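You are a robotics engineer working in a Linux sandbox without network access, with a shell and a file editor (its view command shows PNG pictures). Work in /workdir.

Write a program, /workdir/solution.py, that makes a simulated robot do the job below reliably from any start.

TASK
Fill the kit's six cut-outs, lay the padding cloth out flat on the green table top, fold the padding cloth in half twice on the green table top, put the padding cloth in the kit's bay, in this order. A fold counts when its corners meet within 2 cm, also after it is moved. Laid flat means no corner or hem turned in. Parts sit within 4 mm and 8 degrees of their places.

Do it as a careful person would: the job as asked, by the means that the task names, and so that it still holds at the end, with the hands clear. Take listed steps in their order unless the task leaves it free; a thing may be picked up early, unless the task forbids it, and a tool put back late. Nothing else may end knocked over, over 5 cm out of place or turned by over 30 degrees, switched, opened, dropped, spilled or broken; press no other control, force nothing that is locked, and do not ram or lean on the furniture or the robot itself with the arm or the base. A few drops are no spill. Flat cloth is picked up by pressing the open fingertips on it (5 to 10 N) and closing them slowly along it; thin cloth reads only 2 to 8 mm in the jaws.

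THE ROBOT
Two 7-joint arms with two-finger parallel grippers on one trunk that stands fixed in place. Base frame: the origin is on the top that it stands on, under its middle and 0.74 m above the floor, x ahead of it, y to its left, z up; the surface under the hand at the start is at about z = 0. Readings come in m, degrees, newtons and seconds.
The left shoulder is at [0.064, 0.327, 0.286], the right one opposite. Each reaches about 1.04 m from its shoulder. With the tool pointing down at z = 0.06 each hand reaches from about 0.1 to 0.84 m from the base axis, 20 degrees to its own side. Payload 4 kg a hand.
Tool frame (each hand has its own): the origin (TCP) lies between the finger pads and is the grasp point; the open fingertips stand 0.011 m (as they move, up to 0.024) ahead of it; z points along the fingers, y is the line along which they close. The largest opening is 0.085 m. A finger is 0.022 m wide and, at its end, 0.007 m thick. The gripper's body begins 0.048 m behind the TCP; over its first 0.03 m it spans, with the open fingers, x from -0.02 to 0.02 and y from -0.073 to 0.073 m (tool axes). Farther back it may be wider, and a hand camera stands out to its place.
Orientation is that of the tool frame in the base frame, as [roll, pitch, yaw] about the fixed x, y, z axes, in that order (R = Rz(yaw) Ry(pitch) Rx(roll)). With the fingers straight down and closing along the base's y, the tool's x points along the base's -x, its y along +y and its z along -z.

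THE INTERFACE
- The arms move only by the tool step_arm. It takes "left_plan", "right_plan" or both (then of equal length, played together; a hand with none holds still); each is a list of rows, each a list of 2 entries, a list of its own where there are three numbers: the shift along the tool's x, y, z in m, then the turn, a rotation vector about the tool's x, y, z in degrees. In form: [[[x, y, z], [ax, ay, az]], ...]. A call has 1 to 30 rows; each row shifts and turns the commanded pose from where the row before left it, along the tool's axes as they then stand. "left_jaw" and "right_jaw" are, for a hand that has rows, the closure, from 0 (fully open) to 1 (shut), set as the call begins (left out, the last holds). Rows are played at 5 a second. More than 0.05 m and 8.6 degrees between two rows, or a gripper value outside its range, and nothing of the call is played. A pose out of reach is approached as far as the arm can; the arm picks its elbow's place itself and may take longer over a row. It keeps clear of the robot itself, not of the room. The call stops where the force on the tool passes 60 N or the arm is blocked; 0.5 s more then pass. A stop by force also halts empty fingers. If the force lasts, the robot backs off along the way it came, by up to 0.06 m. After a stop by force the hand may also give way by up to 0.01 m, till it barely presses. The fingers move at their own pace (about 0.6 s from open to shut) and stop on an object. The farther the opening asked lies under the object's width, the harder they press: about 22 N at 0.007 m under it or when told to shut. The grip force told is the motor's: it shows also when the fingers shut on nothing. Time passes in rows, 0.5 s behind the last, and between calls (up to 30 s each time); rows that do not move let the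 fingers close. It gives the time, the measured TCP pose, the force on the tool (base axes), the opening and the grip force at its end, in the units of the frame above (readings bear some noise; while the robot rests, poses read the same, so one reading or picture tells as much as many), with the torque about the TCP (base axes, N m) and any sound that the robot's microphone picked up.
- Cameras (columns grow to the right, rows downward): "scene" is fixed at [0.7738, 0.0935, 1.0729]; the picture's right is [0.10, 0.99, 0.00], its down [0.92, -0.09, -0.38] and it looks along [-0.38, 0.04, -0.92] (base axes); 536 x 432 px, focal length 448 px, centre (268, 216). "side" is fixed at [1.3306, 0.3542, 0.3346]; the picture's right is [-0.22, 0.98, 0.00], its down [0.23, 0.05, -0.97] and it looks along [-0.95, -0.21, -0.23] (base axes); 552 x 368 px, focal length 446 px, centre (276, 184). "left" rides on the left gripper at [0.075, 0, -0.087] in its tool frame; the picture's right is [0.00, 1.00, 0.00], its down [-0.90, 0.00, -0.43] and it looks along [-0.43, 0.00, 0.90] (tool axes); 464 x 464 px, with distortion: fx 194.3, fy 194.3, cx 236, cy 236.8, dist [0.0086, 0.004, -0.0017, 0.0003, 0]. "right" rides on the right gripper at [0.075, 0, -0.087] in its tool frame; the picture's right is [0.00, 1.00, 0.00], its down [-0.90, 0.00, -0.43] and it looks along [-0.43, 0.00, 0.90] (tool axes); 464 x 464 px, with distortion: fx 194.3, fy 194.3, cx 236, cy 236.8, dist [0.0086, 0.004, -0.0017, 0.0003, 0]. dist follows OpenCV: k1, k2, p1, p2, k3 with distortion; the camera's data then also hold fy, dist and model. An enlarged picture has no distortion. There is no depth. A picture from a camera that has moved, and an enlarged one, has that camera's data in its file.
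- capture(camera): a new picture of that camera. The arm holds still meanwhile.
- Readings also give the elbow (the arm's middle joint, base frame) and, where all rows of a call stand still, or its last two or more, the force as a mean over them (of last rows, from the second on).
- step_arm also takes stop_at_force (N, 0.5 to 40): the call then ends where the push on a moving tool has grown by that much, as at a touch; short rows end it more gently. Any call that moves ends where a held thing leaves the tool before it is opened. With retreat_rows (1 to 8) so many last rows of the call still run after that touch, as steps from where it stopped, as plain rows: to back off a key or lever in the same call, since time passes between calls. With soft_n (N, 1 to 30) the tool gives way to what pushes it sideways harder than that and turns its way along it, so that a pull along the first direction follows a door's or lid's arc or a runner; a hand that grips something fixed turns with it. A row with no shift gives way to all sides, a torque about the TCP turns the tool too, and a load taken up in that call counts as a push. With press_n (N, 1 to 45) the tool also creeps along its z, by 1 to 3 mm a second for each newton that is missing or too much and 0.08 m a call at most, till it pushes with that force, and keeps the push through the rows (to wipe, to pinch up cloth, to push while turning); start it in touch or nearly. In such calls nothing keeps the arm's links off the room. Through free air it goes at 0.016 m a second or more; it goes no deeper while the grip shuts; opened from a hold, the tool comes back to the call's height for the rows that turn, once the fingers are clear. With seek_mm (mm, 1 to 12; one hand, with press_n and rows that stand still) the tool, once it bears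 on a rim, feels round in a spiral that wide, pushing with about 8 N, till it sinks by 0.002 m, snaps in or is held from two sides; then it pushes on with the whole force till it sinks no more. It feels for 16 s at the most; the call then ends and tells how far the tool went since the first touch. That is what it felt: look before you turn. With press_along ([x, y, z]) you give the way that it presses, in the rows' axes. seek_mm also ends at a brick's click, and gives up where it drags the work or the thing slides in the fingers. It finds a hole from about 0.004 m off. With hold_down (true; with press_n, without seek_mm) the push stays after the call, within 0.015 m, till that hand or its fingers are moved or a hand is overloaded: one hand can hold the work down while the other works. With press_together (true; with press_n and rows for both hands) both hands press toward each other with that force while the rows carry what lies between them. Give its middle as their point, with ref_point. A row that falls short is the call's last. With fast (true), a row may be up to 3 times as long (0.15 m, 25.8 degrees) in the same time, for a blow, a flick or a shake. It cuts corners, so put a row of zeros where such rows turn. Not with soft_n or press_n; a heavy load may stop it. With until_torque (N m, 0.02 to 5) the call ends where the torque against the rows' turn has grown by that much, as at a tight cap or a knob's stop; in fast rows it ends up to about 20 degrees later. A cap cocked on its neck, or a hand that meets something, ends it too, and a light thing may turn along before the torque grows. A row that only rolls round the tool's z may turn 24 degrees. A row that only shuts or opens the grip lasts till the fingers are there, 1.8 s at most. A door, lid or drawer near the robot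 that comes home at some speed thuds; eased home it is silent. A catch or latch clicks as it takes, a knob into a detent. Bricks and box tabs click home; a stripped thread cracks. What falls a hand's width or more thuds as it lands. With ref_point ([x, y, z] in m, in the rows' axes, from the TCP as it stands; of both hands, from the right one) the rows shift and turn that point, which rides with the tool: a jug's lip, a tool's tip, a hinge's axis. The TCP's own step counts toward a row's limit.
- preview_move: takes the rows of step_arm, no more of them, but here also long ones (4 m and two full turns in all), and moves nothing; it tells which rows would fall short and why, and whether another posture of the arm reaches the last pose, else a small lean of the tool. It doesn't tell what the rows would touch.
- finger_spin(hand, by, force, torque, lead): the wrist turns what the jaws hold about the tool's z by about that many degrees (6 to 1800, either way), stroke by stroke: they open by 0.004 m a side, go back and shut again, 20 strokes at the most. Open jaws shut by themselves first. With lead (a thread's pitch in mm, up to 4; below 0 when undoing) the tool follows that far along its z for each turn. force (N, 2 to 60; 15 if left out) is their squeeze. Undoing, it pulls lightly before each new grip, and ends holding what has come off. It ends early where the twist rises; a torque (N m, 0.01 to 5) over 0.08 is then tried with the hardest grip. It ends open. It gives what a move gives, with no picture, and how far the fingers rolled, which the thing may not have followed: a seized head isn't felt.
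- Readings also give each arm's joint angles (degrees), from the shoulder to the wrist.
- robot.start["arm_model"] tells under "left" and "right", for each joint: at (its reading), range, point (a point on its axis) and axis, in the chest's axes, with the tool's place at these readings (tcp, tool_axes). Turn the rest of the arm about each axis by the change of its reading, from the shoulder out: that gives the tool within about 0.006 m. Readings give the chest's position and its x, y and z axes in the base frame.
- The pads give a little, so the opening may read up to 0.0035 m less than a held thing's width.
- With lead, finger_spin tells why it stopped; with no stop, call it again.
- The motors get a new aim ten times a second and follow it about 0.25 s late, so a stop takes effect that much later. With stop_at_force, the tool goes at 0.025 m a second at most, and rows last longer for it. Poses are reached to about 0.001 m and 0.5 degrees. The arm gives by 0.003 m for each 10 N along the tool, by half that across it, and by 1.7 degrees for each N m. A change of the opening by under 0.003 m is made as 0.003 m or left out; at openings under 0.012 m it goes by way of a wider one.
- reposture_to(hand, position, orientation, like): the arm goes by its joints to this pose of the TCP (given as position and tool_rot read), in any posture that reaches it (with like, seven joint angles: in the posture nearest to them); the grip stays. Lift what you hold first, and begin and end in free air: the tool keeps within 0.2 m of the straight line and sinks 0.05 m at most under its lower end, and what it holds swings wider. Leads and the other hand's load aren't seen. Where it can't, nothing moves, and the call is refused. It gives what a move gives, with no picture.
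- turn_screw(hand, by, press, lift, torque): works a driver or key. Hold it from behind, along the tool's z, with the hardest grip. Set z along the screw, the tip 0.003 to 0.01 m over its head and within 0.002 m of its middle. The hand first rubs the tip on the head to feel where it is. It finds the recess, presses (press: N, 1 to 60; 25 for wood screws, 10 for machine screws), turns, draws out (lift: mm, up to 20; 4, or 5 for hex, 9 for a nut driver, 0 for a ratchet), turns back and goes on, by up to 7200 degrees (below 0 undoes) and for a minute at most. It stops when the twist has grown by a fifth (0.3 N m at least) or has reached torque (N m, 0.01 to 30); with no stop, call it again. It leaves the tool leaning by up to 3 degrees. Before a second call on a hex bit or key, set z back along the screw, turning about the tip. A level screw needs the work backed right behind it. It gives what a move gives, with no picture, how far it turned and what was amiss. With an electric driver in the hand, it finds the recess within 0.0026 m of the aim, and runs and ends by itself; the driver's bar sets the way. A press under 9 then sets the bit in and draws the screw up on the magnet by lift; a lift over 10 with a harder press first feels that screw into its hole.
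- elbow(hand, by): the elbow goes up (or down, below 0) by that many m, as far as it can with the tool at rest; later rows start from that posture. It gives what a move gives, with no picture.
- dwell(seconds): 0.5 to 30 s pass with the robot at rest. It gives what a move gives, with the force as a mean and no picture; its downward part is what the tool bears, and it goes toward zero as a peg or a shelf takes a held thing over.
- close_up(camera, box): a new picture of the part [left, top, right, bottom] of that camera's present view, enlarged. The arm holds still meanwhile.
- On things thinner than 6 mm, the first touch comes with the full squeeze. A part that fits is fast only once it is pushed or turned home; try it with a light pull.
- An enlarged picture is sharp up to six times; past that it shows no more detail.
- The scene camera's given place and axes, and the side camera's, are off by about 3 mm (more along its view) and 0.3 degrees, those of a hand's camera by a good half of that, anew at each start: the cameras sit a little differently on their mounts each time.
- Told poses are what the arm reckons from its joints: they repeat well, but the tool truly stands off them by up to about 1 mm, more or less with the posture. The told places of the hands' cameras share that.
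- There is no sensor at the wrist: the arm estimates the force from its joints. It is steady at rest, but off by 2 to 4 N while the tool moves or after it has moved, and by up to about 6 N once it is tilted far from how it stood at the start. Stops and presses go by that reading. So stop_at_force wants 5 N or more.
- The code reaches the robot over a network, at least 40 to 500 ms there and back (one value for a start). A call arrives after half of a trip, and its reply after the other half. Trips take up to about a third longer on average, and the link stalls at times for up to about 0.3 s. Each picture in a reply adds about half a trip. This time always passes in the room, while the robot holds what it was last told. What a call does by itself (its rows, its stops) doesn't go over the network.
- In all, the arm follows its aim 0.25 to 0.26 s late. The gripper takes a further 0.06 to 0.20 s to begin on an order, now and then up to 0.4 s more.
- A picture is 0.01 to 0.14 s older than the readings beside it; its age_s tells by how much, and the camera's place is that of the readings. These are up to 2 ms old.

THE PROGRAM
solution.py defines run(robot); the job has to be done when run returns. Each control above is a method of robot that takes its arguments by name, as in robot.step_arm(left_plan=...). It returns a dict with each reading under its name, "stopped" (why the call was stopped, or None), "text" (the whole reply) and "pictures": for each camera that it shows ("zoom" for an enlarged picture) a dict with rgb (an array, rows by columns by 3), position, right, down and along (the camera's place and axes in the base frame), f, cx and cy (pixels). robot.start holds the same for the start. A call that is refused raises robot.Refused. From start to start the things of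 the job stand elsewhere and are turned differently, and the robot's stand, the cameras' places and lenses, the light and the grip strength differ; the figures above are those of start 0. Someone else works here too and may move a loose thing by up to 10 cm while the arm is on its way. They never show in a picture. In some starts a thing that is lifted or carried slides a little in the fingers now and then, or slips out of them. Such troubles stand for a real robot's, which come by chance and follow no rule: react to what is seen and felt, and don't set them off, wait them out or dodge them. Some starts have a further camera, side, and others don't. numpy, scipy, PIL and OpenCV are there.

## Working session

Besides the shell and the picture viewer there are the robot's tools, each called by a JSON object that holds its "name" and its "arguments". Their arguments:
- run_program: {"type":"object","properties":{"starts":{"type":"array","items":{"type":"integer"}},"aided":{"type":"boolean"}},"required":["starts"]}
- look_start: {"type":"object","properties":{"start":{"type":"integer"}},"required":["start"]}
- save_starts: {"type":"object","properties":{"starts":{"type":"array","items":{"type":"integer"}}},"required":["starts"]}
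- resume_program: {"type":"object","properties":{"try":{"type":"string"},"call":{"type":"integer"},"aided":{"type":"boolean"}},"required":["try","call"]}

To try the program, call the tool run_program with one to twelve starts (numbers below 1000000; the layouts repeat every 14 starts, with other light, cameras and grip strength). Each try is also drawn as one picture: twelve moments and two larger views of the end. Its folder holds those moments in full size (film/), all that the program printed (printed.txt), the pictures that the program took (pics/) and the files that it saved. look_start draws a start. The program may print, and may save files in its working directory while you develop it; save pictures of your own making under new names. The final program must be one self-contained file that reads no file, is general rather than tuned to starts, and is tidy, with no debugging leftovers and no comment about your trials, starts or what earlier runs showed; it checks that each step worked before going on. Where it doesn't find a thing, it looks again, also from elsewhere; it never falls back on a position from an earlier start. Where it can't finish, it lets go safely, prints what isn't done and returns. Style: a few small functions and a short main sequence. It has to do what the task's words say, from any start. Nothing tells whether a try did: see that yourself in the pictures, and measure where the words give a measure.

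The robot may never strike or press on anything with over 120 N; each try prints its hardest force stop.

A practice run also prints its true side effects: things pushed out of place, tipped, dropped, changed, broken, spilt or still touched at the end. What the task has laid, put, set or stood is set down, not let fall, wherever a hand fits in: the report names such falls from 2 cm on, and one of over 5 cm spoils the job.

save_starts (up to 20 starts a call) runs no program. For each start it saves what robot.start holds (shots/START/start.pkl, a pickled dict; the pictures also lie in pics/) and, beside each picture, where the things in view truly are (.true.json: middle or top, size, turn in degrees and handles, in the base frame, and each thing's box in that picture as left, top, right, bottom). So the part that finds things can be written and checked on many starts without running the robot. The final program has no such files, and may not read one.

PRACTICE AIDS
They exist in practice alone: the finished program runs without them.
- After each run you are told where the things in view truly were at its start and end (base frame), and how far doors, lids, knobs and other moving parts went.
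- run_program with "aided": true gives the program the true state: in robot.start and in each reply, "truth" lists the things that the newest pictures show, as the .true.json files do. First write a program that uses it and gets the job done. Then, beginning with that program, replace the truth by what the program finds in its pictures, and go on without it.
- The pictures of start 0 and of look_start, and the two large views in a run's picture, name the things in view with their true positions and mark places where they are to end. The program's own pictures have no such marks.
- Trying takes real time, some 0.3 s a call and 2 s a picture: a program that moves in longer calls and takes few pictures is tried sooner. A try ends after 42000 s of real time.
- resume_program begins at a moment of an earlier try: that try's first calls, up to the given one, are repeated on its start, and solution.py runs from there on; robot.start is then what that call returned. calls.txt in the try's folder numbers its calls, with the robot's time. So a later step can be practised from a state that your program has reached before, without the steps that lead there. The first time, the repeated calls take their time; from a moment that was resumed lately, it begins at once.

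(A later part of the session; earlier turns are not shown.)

View /workdir/dev/m1.png

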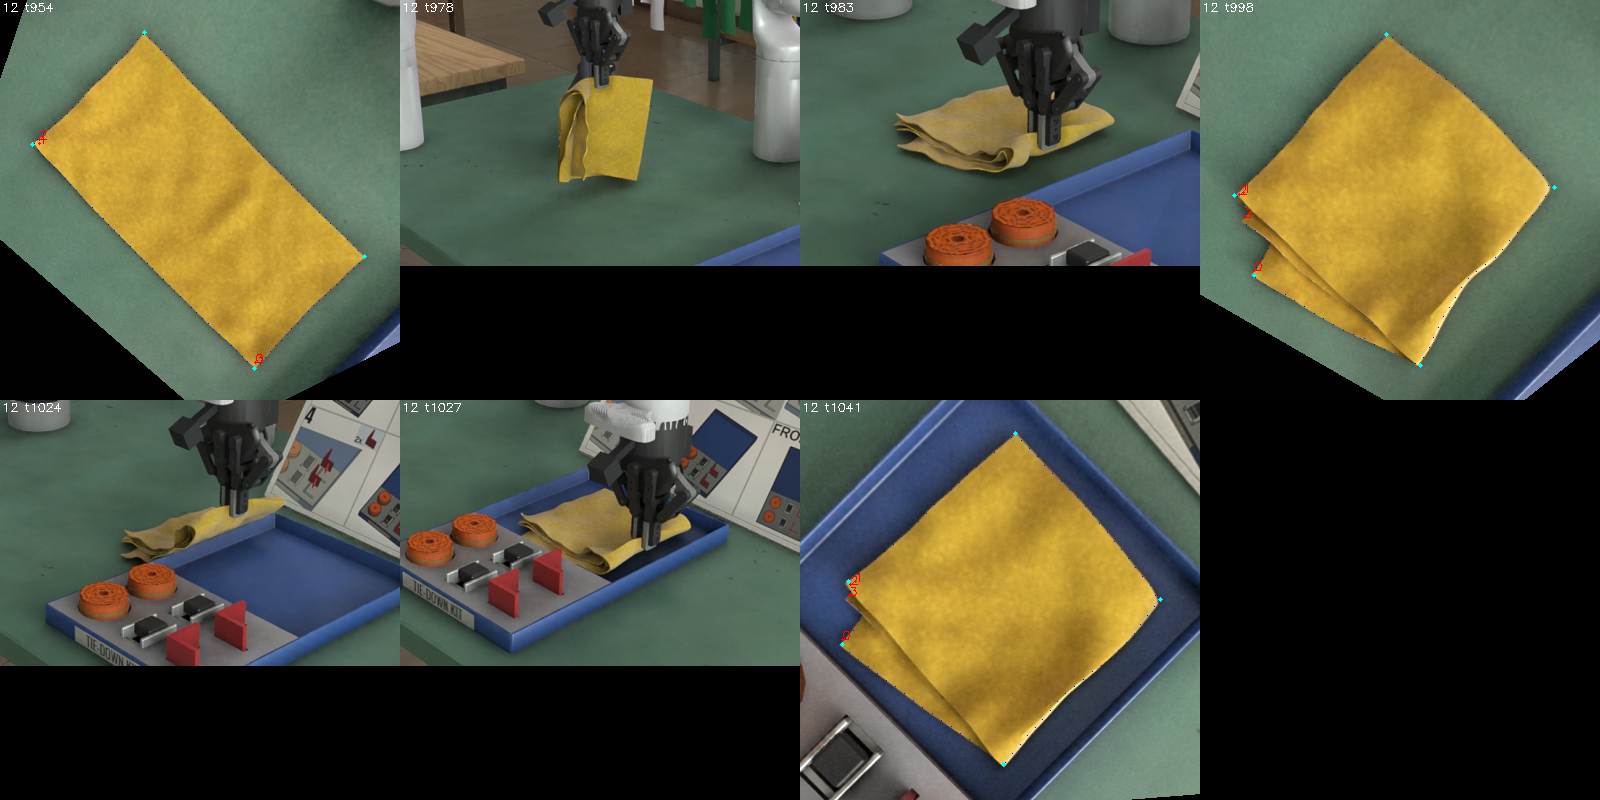

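```bash
cd /workdir && wc -l src/*.py && cat src/a_core.py
```

```text
  218 src/a_core.py
  164 src/b_eyes.py
  159 src/c_kit.py
  179 src/d_fill.py
  135 src/e_shape.py
  109 src/f_hands.py
  192 src/g_spread.py
   43 src/h_fold.py
 1199 total
"""Fill the kit's cut-outs, spread the padding cloth, fold it twice and put it in the bay."""
import contextlib
import itertools
from collections import namedtuple

import cv2
import numpy as np
from scipy.optimize import least_squares
from scipy.spatial.transform import Rotation

SIDE = {"left": 1, "right": -1}
FULL_GAP = 0.085
OTHER = {"left": "right", "right": "left"}
STILL = [[0, 0, 0], [0, 0, 0]]

# A hand's pose: TCP place, yaw (the camera is on the side yaw + 180, the jaws close along
# yaw + 90) and tilt (the way the wrist leans, in degrees; None leans only as reach needs).
Pose = namedtuple("Pose", "xy z yaw tilt", defaults=(None, None))


class Failed(Exception):
    """A step of the job could not be done."""


# ---------------------------------------------------------------- geometry

def unit(degrees):
    return np.array([np.cos(np.radians(degrees)), np.sin(np.radians(degrees))])


def heading(vector):
    return np.degrees(np.arctan2(vector[1], vector[0]))


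def length(vectors):
    return np.linalg.norm(vectors, axis=-1)


def cross(a, b):
    return a[..., 0] * b[..., 1] - a[..., 1] * b[..., 0]


def wrap(angle, centre=0, period=360):
    return (angle - centre + period / 2) % period - period / 2 + centre


def turned(points, degrees):
    return np.asarray(points, float) @ np.array([unit(degrees), unit(degrees + 90)])


def raised(points, z):
    points = np.asarray(points, float)
    return np.concatenate([points, np.full(points.shape[:-1] + (1,), z)], -1)


def tool_rotation(yaw, tilt=(0, 0)):
    upright = Rotation.from_euler("xyz", [180, 0, 180 + yaw], degrees=True)
    return Rotation.from_rotvec([-tilt[1], tilt[0], 0], degrees=True) * upright


def shoulder(hand):
    return np.array([0.064, 0.327 * SIDE[hand]])


def reach(hand, xy):
    return length(xy - shoulder(hand))


def easy_yaw(hand, xy):
    """The yaw at which the wrist joint is in the middle of its range."""
    return heading(xy - shoulder(hand)) + 180


def fitting_yaw(hand, xy, yaw, period=360):
    return wrap(yaw, easy_yaw(hand, xy), period)


def strain(hand, xy, yaw):
    """A cost that grows as a yaw nears the end of the wrist's range."""
    turn = abs(yaw - easy_yaw(hand, xy))
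    return turn / 100 + max(turn - 125, 0) / 5 + max(turn - 155, 0) * 3


def needed_tilt(hand, xy, z, way=None):
    """The smallest lean of the tool, along a way or else to the shoulder, that lets the arm get there."""
    upper, fore, tool = 0.421, 0.315, 0.31
    way = unit(easy_yaw(hand, xy) if way is None else way)
    for lean in sorted(range(-50, 51), key=abs):
        wrist = xy + tool * np.sin(np.radians(lean)) * way
        out, up = reach(hand, wrist), z + tool * np.cos(np.radians(lean)) - 0.286
        span = np.hypot(out, up)
        if 0.262 < span < 0.715:
            opening = np.arccos((upper ** 2 + span ** 2 - fore ** 2) / (2 * upper * span))
            lift = np.degrees(np.arctan2(out, up) - opening)
            bend = np.degrees(np.arccos((span ** 2 - upper ** 2 - fore ** 2) / (2 * upper * fore)))
            if lift > 8 and 180 - lift - bend - lean * way @ unit(easy_yaw(hand, wrist)) < 110:
                return lean * way
    return np.zeros(2)


def leans(hands, poses):
    """The tilts for hands that move together: as reach needs, and away from each other when close."""
    apart = np.subtract(poses[0].xy, poses[-1].xy)
    way = heading(apart) + 90 if 0 < length(apart) < 0.3 else None
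    splay = 10 * unit(heading(apart)) * (0 < length(apart) < 0.16)
    return [needed_tilt(hand, pose.xy, pose.z, way) + side * splay for hand, pose, side in zip(hands, poses, (1, -1))]


def tip_ahead(gap):
    """How far the fingertips stand ahead of the TCP at an opening."""
    return np.interp(gap, [0, 0.02, 0.043, 0.055, 0.07, 0.085],
                     [0.0235, 0.0233, 0.022, 0.02, 0.0165, 0.0105])


# ---------------------------------------------------------------- arms

class Arms:
    """Moves the hands through poses and keeps the latest readings."""

    def __init__(self, robot):
        self.robot = robot
        self.reading = robot.start

    def call(self, control, **arguments):
        reply = getattr(self.robot, control)(**arguments)
        if "left_position" in reply:
            self.reading = reply
        dev.called(self, control, reply)  #dev
        return reply

    def gap(self, hand):
        return self.reading[hand + "_finger_gap"]

    def force(self, hand):
        return np.array(self.reading[hand + "_wrist_force"])

    def pose(self, hand):
        """The measured pose, its yaw counted as the wrist joint is wound."""
        x, y, z = self.reading[hand + "_position"]
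        rotation = Rotation.from_euler("xyz", self.reading[hand + "_tool_rot"], degrees=True)
        spin = (rotation * tool_rotation(0).inv()).as_quat()
        wound = easy_yaw(hand, (x, y)) - SIDE[hand] * self.reading[hand + "_joint angles"][6]
        yaw = wrap(np.degrees(2 * np.arctan2(spin[2], spin[3])), wound)
        lean = (rotation * tool_rotation(yaw).inv()).as_rotvec(degrees=True)
        return Pose(np.array([x, y]), z, yaw, np.array([lean[1], -lean[0]]))

    def rows(self, paths, step, turn):
        """Rows that take the hands through their lists of poses together."""
        now = {hand: np.hstack(self.pose(hand)) for hand in paths}
        plans = {hand + "_plan": [] for hand in paths}
        for poses in zip(*paths.values()):
            goals = {hand: np.hstack([xy, z, now[hand][3] if yaw is None else yaw, lean if tilt is None else tilt])
                     for hand, (xy, z, yaw, tilt), lean in zip(paths, poses, leans(paths, poses))}
            changes = np.array([goals[hand] - now[hand] for hand in paths])
            count = 1 + int(max(length(changes[:, :3]).max() / step, length(changes[:, 3:]).max() / turn))
            for hand, change in zip(paths, changes):
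                rotations = [tool_rotation(state[3], state[4:])
                             for state in np.linspace(now[hand], goals[hand], count + 1)]
                plans[hand + "_plan"] += [[a.inv().apply(change[:3] / count).tolist(),
                                           (a.inv() * b).as_rotvec(degrees=True).tolist()]
                                          for a, b in zip(rotations, rotations[1:])]
            now = goals
        return plans

    def move(self, paths, step=0.045, turn=8, settle=0, gap=None, **options):
        """Takes each hand through its list of poses; tells whether all arrived."""
        plans = {name: plan + [STILL] * settle for name, plan in self.rows(paths, step, turn).items()}
        if gap is not None:
            options.update({hand + "_jaw": 1 - gap / FULL_GAP for hand in paths})
        for first in range(0, max(map(len, plans.values())), 30):
            part = {name: plan[first:first + 30] for name, plan in plans.items()}
            if self.call("step_arm", **part, **options)["stopped"]:
                return False
        dev.short(self, paths)  #dev
        return all(length(np.hstack(self.pose(hand))[:3] - np.hstack(path[-1][:2])) < 0.014
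                   for hand, path in paths.items())

    def go(self, hand, *path, **options):
        return self.move({hand: path}, **options)

    def can(self, paths):
        """Whether the hands would get through their poses."""
        reply = self.call("preview_move", **self.rows(paths, 0.3, 60))
        dev.log("preview", reply["text"][:150])  #dev
        return not any("fall short" in key for key in reply)

    def grip(self, hands, gap, rows=3, **options):
        """Sets the jaws while the hands stand still."""
        for hand in hands:
            options.update({hand + "_plan": [STILL] * rows, hand + "_jaw": 1 - gap / FULL_GAP})
        return self.call("step_arm", **options)

    def rise(self, hands, z, **options):
        poses = {hand: self.pose(hand) for hand in hands}
        return self.move({hand: [Pose(pose.xy, max(pose.z, z))] for hand, pose in poses.items()}, **options)

    def travel(self, hand, goal, *rest, **options):
        """Goes to a pose on an arc round the shoulder, which a straight line may pass too near."""
        here = self.pose(hand)
        ends = [(easy_yaw(hand, xy), reach(hand, xy), z, here.yaw if yaw is None else yaw)
                for xy, z, yaw, _ in (here, goal)]
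        arc = np.linspace(*ends, 2 + int(abs(ends[1][0] - ends[0][0]) / 25))[1:-1]
        path = [Pose(shoulder(hand) - max(out, 0.29) * unit(angle), z, yaw) for angle, out, z, yaw in arc]
        return self.go(hand, *path, goal, *rest, **options)

    def park(self, hand, swing=20):
        """Takes a hand up and aside, and unwinds its arm if that is in an awkward posture."""
        spot, pose = shoulder(hand) + 0.52 * unit(SIDE[hand] * swing), self.pose(hand)
        outside = shoulder(hand) - max(reach(hand, pose.xy), 0.34) * unit(easy_yaw(hand, pose.xy))
        if length(pose.xy - spot) > 0.01:
            self.go(hand, Pose(pose.xy, max(pose.z, 0.13)), Pose(outside, max(pose.z, 0.3)))
            self.travel(hand, Pose(spot, 0.36, 180))
        joints = self.reading[hand + "_joint angles"]
        if joints[1] < 3 or abs(joints[2]) > 50 or length(self.pose(hand).xy - spot) > 0.02:
            dev.log("reposture", hand, joints)  #dev
            with contextlib.suppress(self.robot.Refused):
                self.call("reposture_to", hand=hand, position=[*spot.tolist(), 0.36],
                          orientation=[180, 0, 0], like=[-swing, 30, 0, 90, 0, 70, swing])
```

```bash
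cd /workdir && cat src/b_eyes.py src/c_kit.py
```

```text
# ---------------------------------------------------------------- pictures

class Picture:
    """A camera picture with its place in the room; colours are relative to the table's green."""

    def __init__(self, data, green=1.0):
        self.rgb = (np.asarray(data["rgb"], np.float32) + 2) / np.float32(green)
        self.position = np.array(data["position"])
        self.axes = np.array([data["right"], data["down"], data["along"]]).T
        self.focal = np.array([data["f"], data.get("fy") or data["f"]])
        self.centre = np.array([data["cx"], data["cy"]])
        self.dist = data.get("dist")

    def pixels(self, points):
        seen = (np.asarray(points, float) - self.position) @ self.axes
        flat = seen[..., :2] / np.maximum(seen[..., 2:], 1e-3)
        if self.dist is not None:
            k1, k2, p1, p2, k3 = self.dist
            x, y = np.clip(flat[..., 0], -3, 3), np.clip(flat[..., 1], -3, 3)
            r = x * x + y * y
            scale = 1 + r * (k1 + r * (k2 + r * k3))
            flat = np.stack([x * scale + 2 * p1 * x * y + p2 * (r + 2 * x * x),
                             y * scale + 2 * p2 * x * y + p1 * (r + 2 * y * y)], -1)
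        return self.centre + self.focal * flat

    def colours(self, points, blur=0.8):
        """The log colours at a grid of points; NaN where the picture does not show them."""
        uv = np.clip(self.pixels(points), -9, 9999).astype(np.float32)
        image = np.log(cv2.GaussianBlur(self.rgb, (0, 0), blur))
        return cv2.remap(image, uv[..., 0], uv[..., 1], cv2.INTER_LINEAR, borderValue=[np.nan] * 3)


class Plan:
    """A picture redrawn as seen from above, on a level plane; rows run along y, columns along x."""

    def __init__(self, picture, centre, half, cell, z=0.0):
        self.cell, self.z = cell, z
        steps = np.arange(-round(half / cell), round(half / cell) + 1) * cell
        self.xy = np.asarray(centre) + np.dstack(np.meshgrid(steps, steps))
        red, green, blue = np.moveaxis(picture.colours(raised(self.xy, z)), -1, 0)
        self.seen = np.isfinite(green)
        self.light, self.red, self.blue = green, red - green, blue - green

    def mask(self, colour):
        red, blue = self.red, self.blue
        return {"green": (abs(red) < 0.16) & (abs(blue) < 0.2),
                "orange": (red > 0.78) & (blue < -0.3),
                "red": (red > 0.7) & (blue > -0.3),
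                "yellow": (red > 0.25) & (red < 0.78) & (blue < -0.22),
                "grey": (red > 0.1) & (red < 0.5) & (abs(blue - 0.15) < 0.2) & (self.light > -0.5),
                "blue": (blue > 0.35) & (red < 0.25)}[colour]

    def disc(self, radius):
        size = 2 * round(radius / self.cell) + 1
        return cv2.getStructuringElement(cv2.MORPH_ELLIPSE, (size, size))

    def grown(self, mask, by):
        return cv2.dilate(mask.astype(np.uint8), self.disc(by)) > 0

    def blobs(self, mask, bridge):
        """The mask's connected patches, largest first, with gaps up to bridge closed."""
        closed = cv2.morphologyEx(mask.astype(np.uint8), cv2.MORPH_CLOSE, self.disc(bridge / 2))
        _, labels, stats, _ = cv2.connectedComponentsWithStats(closed)
        return [labels == 1 + i for i in np.argsort(-stats[1:, 4])[:40]]

    def matches(self, feature, shapes, yaws, margin=0.002):
        """Yields the score, place and yaw of each match of some (polygon, value) pairs, best first."""
        radius = max(length(shape).max() for shape, _ in shapes)
        size = int(np.ceil((radius + margin) / self.cell))
        feature = np.nan_to_num(feature.astype(np.float32))
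        feature += np.float32(0.01) * (np.indices(feature.shape).sum(0) % 2)
        best, best_yaw = -1, 0
        for yaw in yaws:
            drawing = np.zeros((2 * size + 1,) * 2, np.float32)
            for shape, value in shapes:
                corners = np.round((turned(shape, yaw) / self.cell + size) * 16).astype(np.int32)
                cv2.fillPoly(drawing, [corners], value, shift=4)
            scores = cv2.matchTemplate(feature, cv2.GaussianBlur(drawing, (0, 0), 1), cv2.TM_CCOEFF_NORMED)
            best, best_yaw = np.maximum(best, scores), np.where(scores > best, yaw, best_yaw)
        places = self.xy[size:-size, size:-size]
        while True:
            cell = np.unravel_index(best.argmax(), best.shape)
            yield best[cell], places[cell], best_yaw[cell]
            best[length(places - places[cell]) < 1.5 * radius] = -1

    def within(self, polygon):
        corners = np.round((polygon - self.xy[0, 0]) / self.cell).astype(np.int32)
        return cv2.fillPoly(np.zeros(self.seen.shape, np.uint8), [corners], 1) > 0


class Rig(Arms):
    """The arms together with the cameras on their hands."""

    def __init__(self, robot):
        super().__init__(robot)
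        self.green = {}
        self.bias = {hand: np.zeros(2) for hand in SIDE}

    def picture(self, hand, point=None, radius=None):
        """A hand camera's whole view, or an enlargement of what lies round a point."""
        pose = self.pose(hand)
        rotation = tool_rotation(pose.yaw, pose.tilt)
        if point is None:
            data = self.call("capture", camera=hand)["pictures"][hand]
        else:
            x, y, z = rotation.inv().apply(point - raised(pose.xy, pose.z)) - (0.075, 0, -0.087)
            scale = 194.3 / max(0.903 * z - 0.43 * x, 0.05)
            middle = np.clip((236, 236.8) + scale * np.array([y, -0.903 * x - 0.43 * z]), 20, 444)
            frame = np.clip([*middle - scale * radius, *middle + scale * radius], 0, 464)
            data = self.call("close_up", camera=hand, box=frame.tolist())["pictures"]["zoom"]
        picture = Picture(data, self.green.get(hand, 1.0))
        picture.position -= raised(turned(self.bias[hand], pose.yaw), 0)
        return picture

    def look(self, hand, point, yaw, radius, above=0.072, aside=0.0, step=0.045):
        """Brings a hand's camera over a point and takes an enlarged picture of it."""
        there = Pose(point[:2] + (0.055 - aside) * unit(yaw), point[2] + above, yaw)
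        if length(np.hstack(self.pose(hand))[:4] - np.hstack(there[:3])) > 0.002:
            self.travel(hand, there, step=step, settle=1)
        self.balance(hand)
        return self.picture(hand, point, radius)

    def balance(self, hand):
        """Learns how a camera sees the table's green; tells whether that is known."""
        if hand not in self.green:
            rgb = cv2.GaussianBlur(self.picture(hand).rgb, (0, 0), 1.5).reshape(-1, 3)
            green = (rgb[:, 0] < 0.9 * rgb[:, 1]) & (rgb[:, 2] < rgb[:, 1]) & (rgb[:, 1] > 25)
            if green.mean() > 0.03:
                self.green[hand] = np.median(rgb[green], 0)
        return hand in self.green


def edge_samples(polygon, spacing=0.002):
    """Points along a counter-clockwise polygon's sides, and the outward normals there."""
    points, normals = [], []
    for start, end in zip(polygon, np.roll(polygon, -1, 0)):
        count = max(round(length(end - start) / spacing) - 1, 1)
        points += list(np.linspace(start, end, count + 2)[1:-1])
        normals += [unit(heading(end - start) - 90)] * count
    return np.array(points), np.array(normals)


def fit_edges(picture, edges, xy, yaw, top, foot, faint):
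    """Shifts and turns an upright shape onto its outline; also tells the share of it that fits."""
    for span in (0.004, 0.0022, 0.0022):
        arms, normals = turned(edges[0], yaw), turned(edges[1], yaw)
        facing = np.sum((picture.position[:2] - xy - arms) * normals, 1) > 0
        offsets = np.arange(span, -span, -0.0001)
        grid = np.concatenate([(xy + arms)[:, None] + offsets[:, None] * normals[:, None],
                               np.where(facing, foot, top)[:, None, None] + 0 * offsets[:, None]], 2)
        colours = np.nan_to_num(picture.colours(grid, blur=1.3))
        change = length(colours[:, 6:] - colours[:, :-6])
        peaks = (change[:, 1:-1] >= change[:, :-2]) & (change[:, 1:-1] > change[:, 2:])
        peaks &= change[:, 1:-1] > np.maximum(faint * change.max(1, keepdims=True), 0.09)
        found, out = peaks.any(1), offsets[4 + peaks.argmax(1)]
        moves = np.c_[normals, cross(arms, normals) / 0.03, np.ones(len(out))]
        model = np.vstack([moves[found], np.diag([0.01, 0.01, 0.3, 1])])
        wanted = np.r_[out[found], 0, 0, 0, 0] * 1000
        shift = least_squares(lambda p: model @ p - wanted, np.zeros(4),
                              loss="cauchy", f_scale=span * 120).x / 1000
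        xy, yaw = xy + shift[:2], yaw + np.degrees(shift[2] / 0.03)
    return xy, yaw, np.mean(found & (abs(moves @ shift - out) < 0.0007))


# ---------------------------------------------------------------- the kit and its parts

def circle(radius):
    return radius * unit(np.arange(0, 360, 10)).T


def box(x0, x1, y0, y1):
    return np.array([[x0, y0], [x1, y0], [x1, y1], [x0, y1]])


def angle_shape(size, thickness):
    low, high, inner = -size / 2, size / 2, thickness - size / 2
    return np.array([[low, low], [high, low], [high, inner], [inner, inner], [inner, high], [low, high]])


def plate_edges():
    """The outer sides and the ends of a buckle's two side plates."""
    sides = [((0.017 * s, y), (s, 0)) for s in (1, -1) for y in np.linspace(-0.02, 0.02, 13)]
    ends = [((x * s, 0.024 * e), (0, e))
            for s in (1, -1) for e in (1, -1) for x in (0.0149, 0.0153, 0.0157)]
    return tuple(np.array(column, float) for column in zip(*sides + ends))


Place = namedtuple("Place", "xy yaw")
Kind = namedtuple("Kind", "name colour drawing edges top foot width grip_z grasps hole slot")
COIL = Kind(
    name="coil", colour="orange", drawing=[(circle(0.027), 1), (circle(0.004), 0)],
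    edges=edge_samples(circle(0.004)), top=0.025, foot=0.025, width=0.055, grip_z=0.029,
    grasps=[Place((0, 0), 90), Place((0, 0), 270)], hole=circle(0.0287), slot=-0.0664)
BUCKLE = Kind(
    name="buckle", colour="grey",
    drawing=[(box(-0.017, 0.017, -0.023, 0.023), 0.7), (box(-0.013, 0.013, -0.011, 0.017), -0.5),
             (box(-0.013, 0.013, -0.017, -0.011), -1.5)],
    edges=plate_edges(), top=0.016, foot=0.004, width=0.034, grip_z=0.031,
    grasps=[Place((0, 0), 90), Place((0, 0), 270)], hole=box(-0.018, 0.018, -0.025, 0.025), slot=0.0065)
GUARD = Kind(
    name="guard", colour="red", drawing=[(angle_shape(0.04, 0.005), 1)],
    edges=edge_samples(angle_shape(0.04, 0.005)), top=0.035, foot=0.0, width=0.005, grip_z=0.0375,
    grasps=[Place((-0.0175, 0.005), 90), Place((-0.0175, 0.005), 270),
            Place((0.005, -0.0175), 0), Place((0.005, -0.0175), 180)],
    hole=angle_shape(0.042, 0.007), slot=0.0752)
KINDS = (COIL, BUCKLE, GUARD)
ROWS = (-0.1405, -0.0718)
TRAY, BAY = box(-0.115, 0.115, -0.185, 0.185), box(-0.108, 0.108, -0.027, 0.179)
FOAM_TOP, HOLE_FLOOR, BAY_FLOOR, CARRY_Z = 0.024, 0.016, 0.004, 0.096
VIEWS = (Pose((0.52, 0.14), 0.33, 180), Pose((0.42, 0.02), 0.3, 90), Pose((0.53, 0.42), 0.35, 215),
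         Pose((0.5, 0.2), 0.3, 270), Pose((0.38, -0.12), 0.3, 150), Pose((0.68, 0.3), 0.3, 150))


def views(rig):
    """Yields pictures of the table from one viewpoint after another."""
    for view in VIEWS:
        pose = rig.pose("left")
        outside = shoulder("left") - max(reach("left", pose.xy), 0.4) * unit(easy_yaw("left", pose.xy))
        rig.go("left", Pose(pose.xy, max(pose.z, 0.13)), Pose(outside, max(pose.z, 0.16)), view, gap=0.0)
        if rig.balance("left"):
            yield rig.picture("left")


def find_tray(rig):
    """The tray's place, from its grey foam with the cut-outs and the blue bay beside that."""
    drawing = [(TRAY, 1), (BAY, -1)] + [(kind.hole + (kind.slot, row), 0) for kind in KINDS for row in ROWS]
    for picture in views(rig):
        plan = Plan(picture, (0.45, 0.3), 0.6, 0.003, FOAM_TOP)
        score, xy, yaw = next(plan.matches(1.0 * plan.mask("grey") - plan.mask("blue"), drawing, range(0, 360, 3)))
        dev.log("tray", score, xy, yaw)  #dev
        if score > 0.62:
            return Place(xy, yaw)
    raise Failed("the kit's tray was not found")


def clearance(tray, xy):
    """How far outside the tray a place is; below zero inside it."""
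    return max(abs(turned(xy - tray.xy, -tray.yaw)) - TRAY.max(0))


def ground(tray, xy):
    """The height of what a loose part would stand on at a place."""
    if clearance(tray, xy) > 0:
        return 0.0
    return FOAM_TOP if turned(xy - tray.xy, -tray.yaw)[1] < -0.028 else BAY_FLOOR


def slot_place(tray, kind, row):
    return Place(tray.xy + turned((kind.slot, row), tray.yaw), tray.yaw)


def part_matches(plan, kind, step):
    feature = np.clip(plan.light, -1.5, 0.7) if kind is BUCKLE else plan.mask(kind.colour)
    return plan.matches(feature, kind.drawing, [0] if kind is COIL else range(0, 360, step))


def spot_parts(picture, kind, tray):
    """Yields the score and rough place of whatever looks like a loose part of a kind."""
    plan = Plan(picture, (0.4, 0.15), 0.5, 0.002, kind.top * 0.8)
    table = plan.mask("green") | plan.mask("yellow")
    foreign = np.any([plan.mask(each) for each in ("orange", "red", "yellow") if each != kind.colour], 0)
    for score, xy, _ in itertools.islice(part_matches(plan, kind, 15), 25):
        distance = length(plan.xy - xy)
        core, ring = distance < 0.02, abs(distance - 0.048) < 0.012
        if score < 0.35 or table[core].mean() > 0.8 or kind is BUCKLE and foreign[core].mean() > 0.12:
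            continue
        if xy[0] < 0.04 or length(xy) < 0.1:
            continue
        if clearance(tray, xy) < 0:
            yield score - (0.5 if ground(tray, xy) == FOAM_TOP or kind is BUCKLE else 0), xy
        elif table[ring].mean() > 0.5:
            yield score, xy


def loose_parts(rig, kind, tray, stray):
    """Yields places to try for a loose part, each with its picture; doubtful ones come last."""
    doubtful = []
    for picture in views(rig):
        if stray is not None:
            yield stray, picture
            stray = None
        for score, xy in spot_parts(picture, kind, tray):
            if score > 0.55:
                yield xy, picture
            else:
                doubtful.append((score, xy, picture))
    for _, xy, picture in sorted(doubtful, key=lambda spot: -spot[0])[:10]:
        yield xy, picture


def free_spot(picture, near):
    """A bare place on the table that both hands get to."""
    plan = Plan(picture, (0.4, 0.1), 0.4, 0.004)
    bare = cv2.morphologyEx(plan.mask("green").astype(np.uint8), cv2.MORPH_CLOSE, plan.disc(0.004))
    room = cv2.distanceTransform(bare, cv2.DIST_L2, 5) * plan.cell
    room *= (abs(reach("left", plan.xy) - 0.48) < 0.13) & (abs(reach("right", plan.xy) - 0.5) < 0.17)
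    if room.max() < 0.045:
        raise Failed("there is no bare place on the table to set a part down")
    merit = np.minimum(room, 0.07) - 0.03 * length(plan.xy - near)
    return plan.xy.reshape(-1, 2)[merit.argmax()]


def measure_part(picture, kind, guess, radius, base):
    """The exact place of an upright part near a guess, or None."""
    score, xy, yaw = next(part_matches(Plan(picture, guess, radius, 0.001, base + kind.top), kind, 4))
    xy, yaw, share = fit_edges(picture, kind.edges, xy, yaw, base + kind.top, base + kind.foot, 0.35)
    measure_part.dbg = score, share  #dev
    if kind is BUCKLE:  # the black gap beside the cam tells its two ends apart
        across = np.linspace((-0.009, -0.0145), (0.009, -0.0145), 9)
        ends = picture.colours(raised(xy + turned([across, -across], yaw), base + kind.top))
        yaw += 180 * (ends[0].mean() > ends[1].mean())
    return Place(xy, yaw) if score > 0.4 and share > 0.55 and score + share > 1.15 else None


def measure_hole(picture, kind, guess, radius):
    """An empty cut-out's exact place, or None."""
    plan = Plan(picture, guess.xy, radius, 0.001, FOAM_TOP)
    score, xy, yaw = next(plan.matches(plan.light, [(kind.hole, -1)], guess.yaw + np.arange(-6, 7, 2)))
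    xy, yaw, share = fit_edges(picture, edge_samples(kind.hole), xy, yaw, FOAM_TOP, FOAM_TOP, 0.1)
    measure_hole.dbg = score, share  #dev
    return Place(xy, guess.yaw if kind is COIL else yaw) if score > 0.6 and share > 0.5 else None
```

```bash
cd /workdir && cat src/d_fill.py src/e_shape.py
```

```text
# ---------------------------------------------------------------- filling the cut-outs

CARRY_STEP = 0.018


def opening(kind):
    return kind.width + 0.02


def choose_grasp(rig, hand, picture, kind, part, base, slot):
    """The grasp with most room for fingers and wrist: TCP pose, grasp, whether cloth is in its way."""
    plan = Plan(picture, part.xy, 0.06, 0.001, base + 0.012)
    own = plan.grown(plan.within(part.xy + turned(kind.drawing[0][0], part.yaw)), 0.008)
    clutter, cloth = plan.seen & ~own & ~plan.mask("green"), plan.mask("yellow")
    cloth = cv2.morphologyEx(cloth.astype(np.uint8), cv2.MORPH_OPEN, plan.disc(0.002)) > 0
    span = opening(kind) / 2 + 0.009
    options = []
    for yaw, grasp in itertools.product(range(0, 180, 15) if kind is COIL else [part.yaw], kind.grasps):
        xy = part.xy + turned(grasp.xy, yaw)
        pose = Pose(xy, base + kind.grip_z, fitting_yaw(hand, xy, yaw + grasp.yaw))
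        swept = plan.within(xy + turned(box(-0.014, 0.014, -span, span), pose.yaw))
        cost = clutter[swept].sum() / 20 + cloth[swept].sum() / 2 + strain(hand, xy, pose.yaw)
        cost += abs(pose.yaw - rig.pose(hand).yaw) / 150
        cost += strain(hand, slot.xy, fitting_yaw(hand, slot.xy, slot.yaw + grasp.yaw)) if hand == "left" else 0
        options.append((cost, pose, grasp, cloth[swept].sum() > 20))
    options.sort(key=lambda option: option[0])
    near_body = min(reach(each, part.xy) for each in SIDE) < 0.24 or length(part.xy) < 0.22
    for _, pose, grasp, covered in options[:8]:
        if not near_body or rig.can({hand: [pose._replace(z=CARRY_Z), pose]}):
            return pose, grasp, covered
    raise Failed(f"a {kind.name} lies where the hand cannot get at it")


def study(rig, hand, kind, xy, base, slot):
    """Looks at a part until the hand has measured it from the yaw at which it will take it."""
    yaw, radius = fitting_yaw(hand, xy, rig.pose(hand).yaw), 0.08
    yaw = np.clip(yaw, easy_yaw(hand, xy) - 60, easy_yaw(hand, xy) + 60)
    for _ in range(5):
        picture = rig.look(hand, raised(xy, base + kind.top), yaw, radius)
        part = measure_part(picture, kind, xy, radius, base)
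        dev.log("  study", hand, kind.name, xy, yaw, part, measure_part.dbg); dev.keep("part", name=kind.name, c=xy)  #dev
        if part is None:
            return None
        pose, grasp, covered = choose_grasp(rig, hand, picture, kind, part, base, slot)
        if radius < 0.08 and length(part.xy - xy) < 0.005 and (abs(pose.yaw - yaw) < 16 or hand == "right"):
            break
        xy, yaw, radius = part.xy, pose.yaw if hand == "left" else yaw, 0.058
    return part, pose, grasp, covered


def take(rig, hand, kind, part, pose, base):
    """Takes a part up; gives how far along the fingers' width it sits off the TCP, or None."""
    rig.go(hand, pose._replace(z=rig.pose(hand).z), pose._replace(z=base + kind.top + 0.038), gap=opening(kind))
    again = measure_part(rig.picture(hand, raised(part.xy, base + kind.top), 0.06), kind, part.xy, 0.06, base)
    dev.log("  again", None if again is None else (again.xy - part.xy) * 1000, measure_part.dbg); dev.keep("again", name=kind.name, c=part.xy)  #dev
    if again and length(again.xy - part.xy) > 0.008:
        return None
    if rig.go(hand, pose, step=0.005, stop_at_force=8):
        along = (pose.xy - rig.pose(hand).xy) @ unit(pose.yaw)
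        rig.grip([hand], 0)
        dev.log("  grip", rig.gap(hand), along * 1000, dev.inhand(rig, hand))  #dev
        if abs(rig.gap(hand) - kind.width) < 0.0035 and rig.rise([hand], CARRY_Z + base):
            return along
    rig.grip([hand], opening(kind))
    rig.rise([hand], CARRY_Z + base)
    return None


def holds(rig, hand, kind):
    return abs(rig.gap(hand) - kind.width) < 0.0035


def set_down(rig, hand, kind, xy):
    """Stands the held part on a bare place of the table."""
    yaw = np.clip(rig.pose(hand).yaw, easy_yaw(hand, xy) - 120, easy_yaw(hand, xy) + 120)
    rig.travel(hand, Pose(xy, rig.pose(hand).z, yaw), Pose(xy, kind.grip_z + 0.02), step=CARRY_STEP)
    if holds(rig, hand, kind):
        rig.go(hand, Pose(xy, kind.grip_z - 0.002), step=0.004, stop_at_force=6)
    rig.grip([hand], opening(kind))
    rig.rise([hand], CARRY_Z)


def calibrate(rig, tray):
    """Sees one cut-out from two opposite yaws: half the difference is the left camera's own error."""
    slot = slot_place(tray, COIL, ROWS[0])
    yaws = easy_yaw("left", slot.xy) + np.array([-90, 90])
    holes = [measure_hole(rig.look("left", raised(slot.xy, FOAM_TOP), yaw, 0.058), COIL, slot, 0.058)
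             for yaw in yaws]
    if all(holes):
        rig.bias["left"] += turned(holes[0].xy - holes[1].xy, -yaws[0]) / 2
    dev.log("bias", rig.bias["left"] * 1000)  #dev


def fetch(rig, tray, kind, slot, stray):
    """Tries to get a loose part into the left hand; gives the grasp, its offset and a bare place."""
    for xy, picture in loose_parts(rig, kind, tray, stray):
        spare, base = free_spot(picture, xy), ground(tray, xy)
        hand = "left" if reach("left", xy) > 0.275 else "right"
        if hand == "right":
            rig.park("left", np.clip(easy_yaw("left", xy) - 125, 20, 55))
            rig.go("right", Pose(spare, 0.3, 200), gap=0.0)
            rig.balance("right")
        found = study(rig, hand, kind, xy, base, slot)
        if found and xy is not stray and min(length(found[0].xy - slot_place(tray, kind, row).xy) for row in ROWS) < 0.01:
            found = None
        if found:
            part, pose, grasp, covered = found
            if covered: dev.log("COVERED")  #dev
            along = take(rig, hand, kind, part, pose, base)
            if along is not None and hand == "left" and base < FOAM_TOP:
                return grasp, along, spare
            if along is not None:
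                set_down(rig, hand, kind, spare)
        if hand == "right":
            rig.park(hand)
        if found:
            return None
    raise Failed(f"no loose {kind.name} was found")


def find_hole(rig, kind, grasp, slots):
    """The first empty one of some cut-outs, seen from the yaw at which the part will go in."""
    for slot in slots:
        yaw = fitting_yaw("left", slot.xy, slot.yaw + grasp.yaw)
        picture = rig.look("left", raised(slot.xy, FOAM_TOP), yaw, 0.058, step=CARRY_STEP)
        hole = measure_hole(picture, kind, slot, 0.058)
        dev.log("  hole", None if hole is None else ((hole.xy - slot.xy) * 1000, hole.yaw), measure_hole.dbg); dev.keep("hole", name=kind.name, c=slot.xy)  #dev
        if hole:
            return hole
    return None


def insert(rig, kind, grasp, along, hole):
    """Touches the held part down at and round a cut-out until it sinks below the rim, and lets go."""
    yaw = fitting_yaw("left", hole.xy, hole.yaw + grasp.yaw)
    seat = Pose(hole.xy + turned(grasp.xy, hole.yaw) - along * unit(yaw), HOLE_FLOOR + kind.grip_z, yaw)
    clear = seat.z + 0.018
    rig.go("left", seat._replace(z=CARRY_Z), seat._replace(z=clear), step=CARRY_STEP)
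    rings = [*0.0013 * unit(np.arange(0, 360, 60)).T, *0.0025 * unit(np.arange(20, 380, 45)).T]
    rim, sunk = seat.z + FOAM_TOP - HOLE_FLOOR, False
    for offset in [(0, 0), (0, 0.004), (0, 0), *rings, (0, 0)]:
        if sunk or not holds(rig, "left", kind):
            break
        spot = seat._replace(xy=seat.xy + turned(offset, yaw))
        rig.go("left", rig.pose("left")._replace(z=clear), spot._replace(z=clear))
        dev.log("  above", turned(rig.pose("left").xy - seat.xy, -yaw) * 1000, rig.pose("left").yaw - yaw, dev.inhand(rig, "left"))  #dev
        rig.go("left", spot._replace(z=seat.z - 0.003), step=0.0013, stop_at_force=6)
        sunk, rim = rig.pose("left").z < rim - 0.0055, max(rim, rig.pose("left").z)
        dev.log("  TAP", np.array(offset) * 1000, (rig.pose("left").z - seat.z) * 1000)  #dev
    if sunk:
        rig.grip(["left"], kind.width + 0.012)
    rig.rise(["left"], CARRY_Z + 0.01)
    return sunk


def fill(rig, tray, kind, rows):
    """Puts a loose part into the first empty cut-out for its kind; gives the tray's place."""
    stray = None
    for _ in range(8):
        slots = [slot_place(tray, kind, row) for row in rows]
        held, stray = fetch(rig, tray, kind, slots[0], stray), None
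        if not held:
            continue
        grasp, along, spare = held
        hole = find_hole(rig, kind, grasp, slots)
        sunk = hole and holds(rig, "left", kind) and insert(rig, kind, grasp, along, hole)
        if not sunk and holds(rig, "left", kind):
            set_down(rig, "left", kind, spare)
        elif hole:
            picture = rig.look("left", raised(hole.xy, HOLE_FLOOR + kind.top), rig.pose("left").yaw, 0.055)
            part = measure_part(picture, kind, hole.xy, 0.055, HOLE_FLOOR)
            dev.log("  seated", None if part is None else (turned(part.xy - hole.xy, -hole.yaw) * 1000, wrap(part.yaw - hole.yaw)), measure_part.dbg, dev.nearest(hole.xy)); dev.keep("seated", name=kind.name, c=hole.xy)  #dev
            if part and sunk and length(part.xy - hole.xy) < 0.0038:
                return tray
            stray = part and part.xy
        tray = find_tray(rig)
    raise Failed(f"a {kind.name} could not be seated")


# ---------------------------------------------------------------- seeing the cloth

CLOTH, SPACING = 0.314, 0.002
Corner = namedtuple("Corner", "tip behind ahead angle index")
Work = namedtuple("Work", "xy yaw tray")


def trace(picture, centre, half):
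    """The largest patch of cloth in a picture, as evenly spaced points counter-clockwise round it."""
    plan = Plan(picture, centre, half, 0.001 if half < 0.35 else 0.002, 0.002)
    cloth = cv2.morphologyEx(plan.mask("yellow").astype(np.uint8), cv2.MORPH_OPEN, plan.disc(0.002))
    for blob in plan.blobs(cloth, 0.006)[:5]:
        border = plan.grown(blob, 0.012) & ~blob
        if blob.sum() * plan.cell ** 2 < 0.003 or (plan.mask("green") | plan.mask("blue"))[border].mean() < 0.25:
            continue
        column, row = max(cv2.findContours(blob.astype(np.uint8), 0, 1)[0], key=len)[::-1, 0].T
        ring = plan.xy[row, column]
        ring = np.mean([np.roll(ring, shift, 0) for shift in (-1, 0, 1)], 0)
        run = np.r_[0, np.cumsum(length(np.diff(ring, axis=0)))]
        return np.array([np.interp(np.arange(0, run[-1], SPACING), run, each) for each in ring.T]).T
    return None


def area(outline):
    return cross(outline, np.roll(outline, -1, 0)).sum() / 2


def middle(outline):
    return np.array(cv2.minEnclosingCircle(outline.astype(np.float32) * 1000)[0]) / 1000


def fit_line(points):
    """A point on the line through some points, and its direction from the first to the last."""
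    dx, dy, x, y = cv2.fitLine(np.float32(points) * 1000, cv2.DIST_HUBER, 0, 0.01, 0.001).ravel()
    way = np.array([dx, dy], float)
    return np.array([x, y], float) / 1000, way * np.sign(way @ (points[-1] - points[0]))


def meet(first, second):
    return first[0] + first[1] * cross(second[0] - first[0], second[1]) / cross(first[1], second[1])


def corners(outline):
    """The outline's pointed places, each with the directions of the edges that leave it."""
    behind, ahead = np.roll(outline, 12, 0) - outline, np.roll(outline, -12, 0) - outline
    angles = (heading(behind.T) - heading(ahead.T)) % 360
    found = []
    for index in np.flatnonzero(angles < 135):
        if angles[index] == np.roll(angles, 8 - index)[:17].min():
            lines = [fit_line(outline[(index + way * np.arange(4, 21)) % len(outline)]) for way in (-1, 1)]
            angle = (heading(lines[0][1]) - heading(lines[1][1])) % 360
            if 20 < angle < 140:
                tip = meet(*lines) if length(meet(*lines) - outline[index]) < 0.008 else outline[index]
                found.append(Corner(tip, lines[0][1], lines[1][1], angle, index))
    return found


def inward(corner):
    return unit(heading(corner.behind + corner.ahead))


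def frame(outline):
    """The four corners, counter-clockwise, where the outline's four main sides would meet."""
    points = cv2.boxPoints(cv2.minAreaRect(np.float32(outline) * 1000)).astype(float) / 1000
    for _ in range(2):
        marks = np.sort([length(outline - point).argmin() for point in points])
        sides = np.split(np.roll(outline, -marks[0], 0), marks[1:] - marks[0])
        if min(map(len, sides)) < 10:
            break
        lines = [fit_line(side) for side in sides]
        points = np.array([meet(lines[i - 1], lines[i]) for i in range(4)])
    return points


def tips(outline):
    """The outline's outermost points towards the corners of its frame."""
    square = frame(outline)
    return outline[np.argmax(outline @ (square - square.mean(0)).T, 0)]


def sides(points):
    return length(np.roll(points, -1, 0) - points)


def facing_first(points, way):
    """The four corners rolled round so that the first two are those of the side that faces a way."""
    leading = max(range(4), key=lambda i: unit(heading(points[(i + 1) % 4] - points[i]) - 90) @ unit(way))
    return np.roll(points, -leading, 0)


def view_cloth(rig, hand, near, radius=0.27, turn=0):
    """The cloth's outline as a hand's camera sees it from above a place."""
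    yaw = easy_yaw(hand, near) + turn
    picture = rig.look(hand, raised(near, 0), yaw, radius, above=1.45 * radius, aside=0.1 * radius)
    outline = trace(picture, near, radius + 0.02)
    dev.keep("cloth", c=near, half=radius + 0.02, outline=outline, green=rig.green.get(hand), hand=hand, bias=rig.bias[hand])  #dev
    return outline


def survey(rig, near, radius=0.27):
    """Clears the view and gives the cloth's outline, looking for it elsewhere if need be."""
    rig.park("right")
    rig.park("left")
    rig.grip(SIDE, 0)
    elsewhere = (trace(picture, (0.35, 0.1), 0.6) for picture in views(rig))
    for _ in range(8):
        over = shoulder("left") - np.clip(reach("left", near), 0.25, 0.62) * unit(easy_yaw("left", near))
        over[0] = max(over[0], 0.2)
        outline = view_cloth(rig, "left", over, radius)
        if outline is None:
            outline = next((each for each in elsewhere if each is not None), None)
            if outline is None:
                break
        elif length(outline - over).max() < radius - 0.02 or radius > 0.25 and length(middle(outline) - near) < 0.015:
            return outline
        near, radius = middle(outline), 0.27
    raise Failed("the cloth was not found")


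def work_place(rig, tray):
    """Where on the table the open cloth has most room, and the way along which it is laid there."""
    way = wrap(tray.yaw, 10, 90)
    wanted, free = 0.355 * unit(way / 3.5), False
    for turn in (-45, 45):
        picture = rig.look("left", raised(wanted, 0), easy_yaw("left", wanted) + turn, 0.6, above=0.38)
        plan = Plan(picture, wanted, 0.4, 0.004)
        free |= plan.mask("green") | plan.mask("yellow")
    taken = ~plan.blobs(free, 0.03)[0]
    square = plan.within(wanted + turned(box(-CLOTH, CLOTH, -CLOTH, CLOTH) / 2, way))
    room = cv2.distanceTransform(1 - cv2.dilate(np.uint8(taken), np.uint8(square)), cv2.DIST_L2, 5) * plan.cell
    merit = np.minimum(room, 0.045) - 0.4 * length(plan.xy - wanted)
    dev.save("room.png", np.dstack([taken * 255, room * 3000, square * 100])[::-1])  #dev
    return Work(plan.xy.reshape(-1, 2)[merit.argmax()], way, tray)
```

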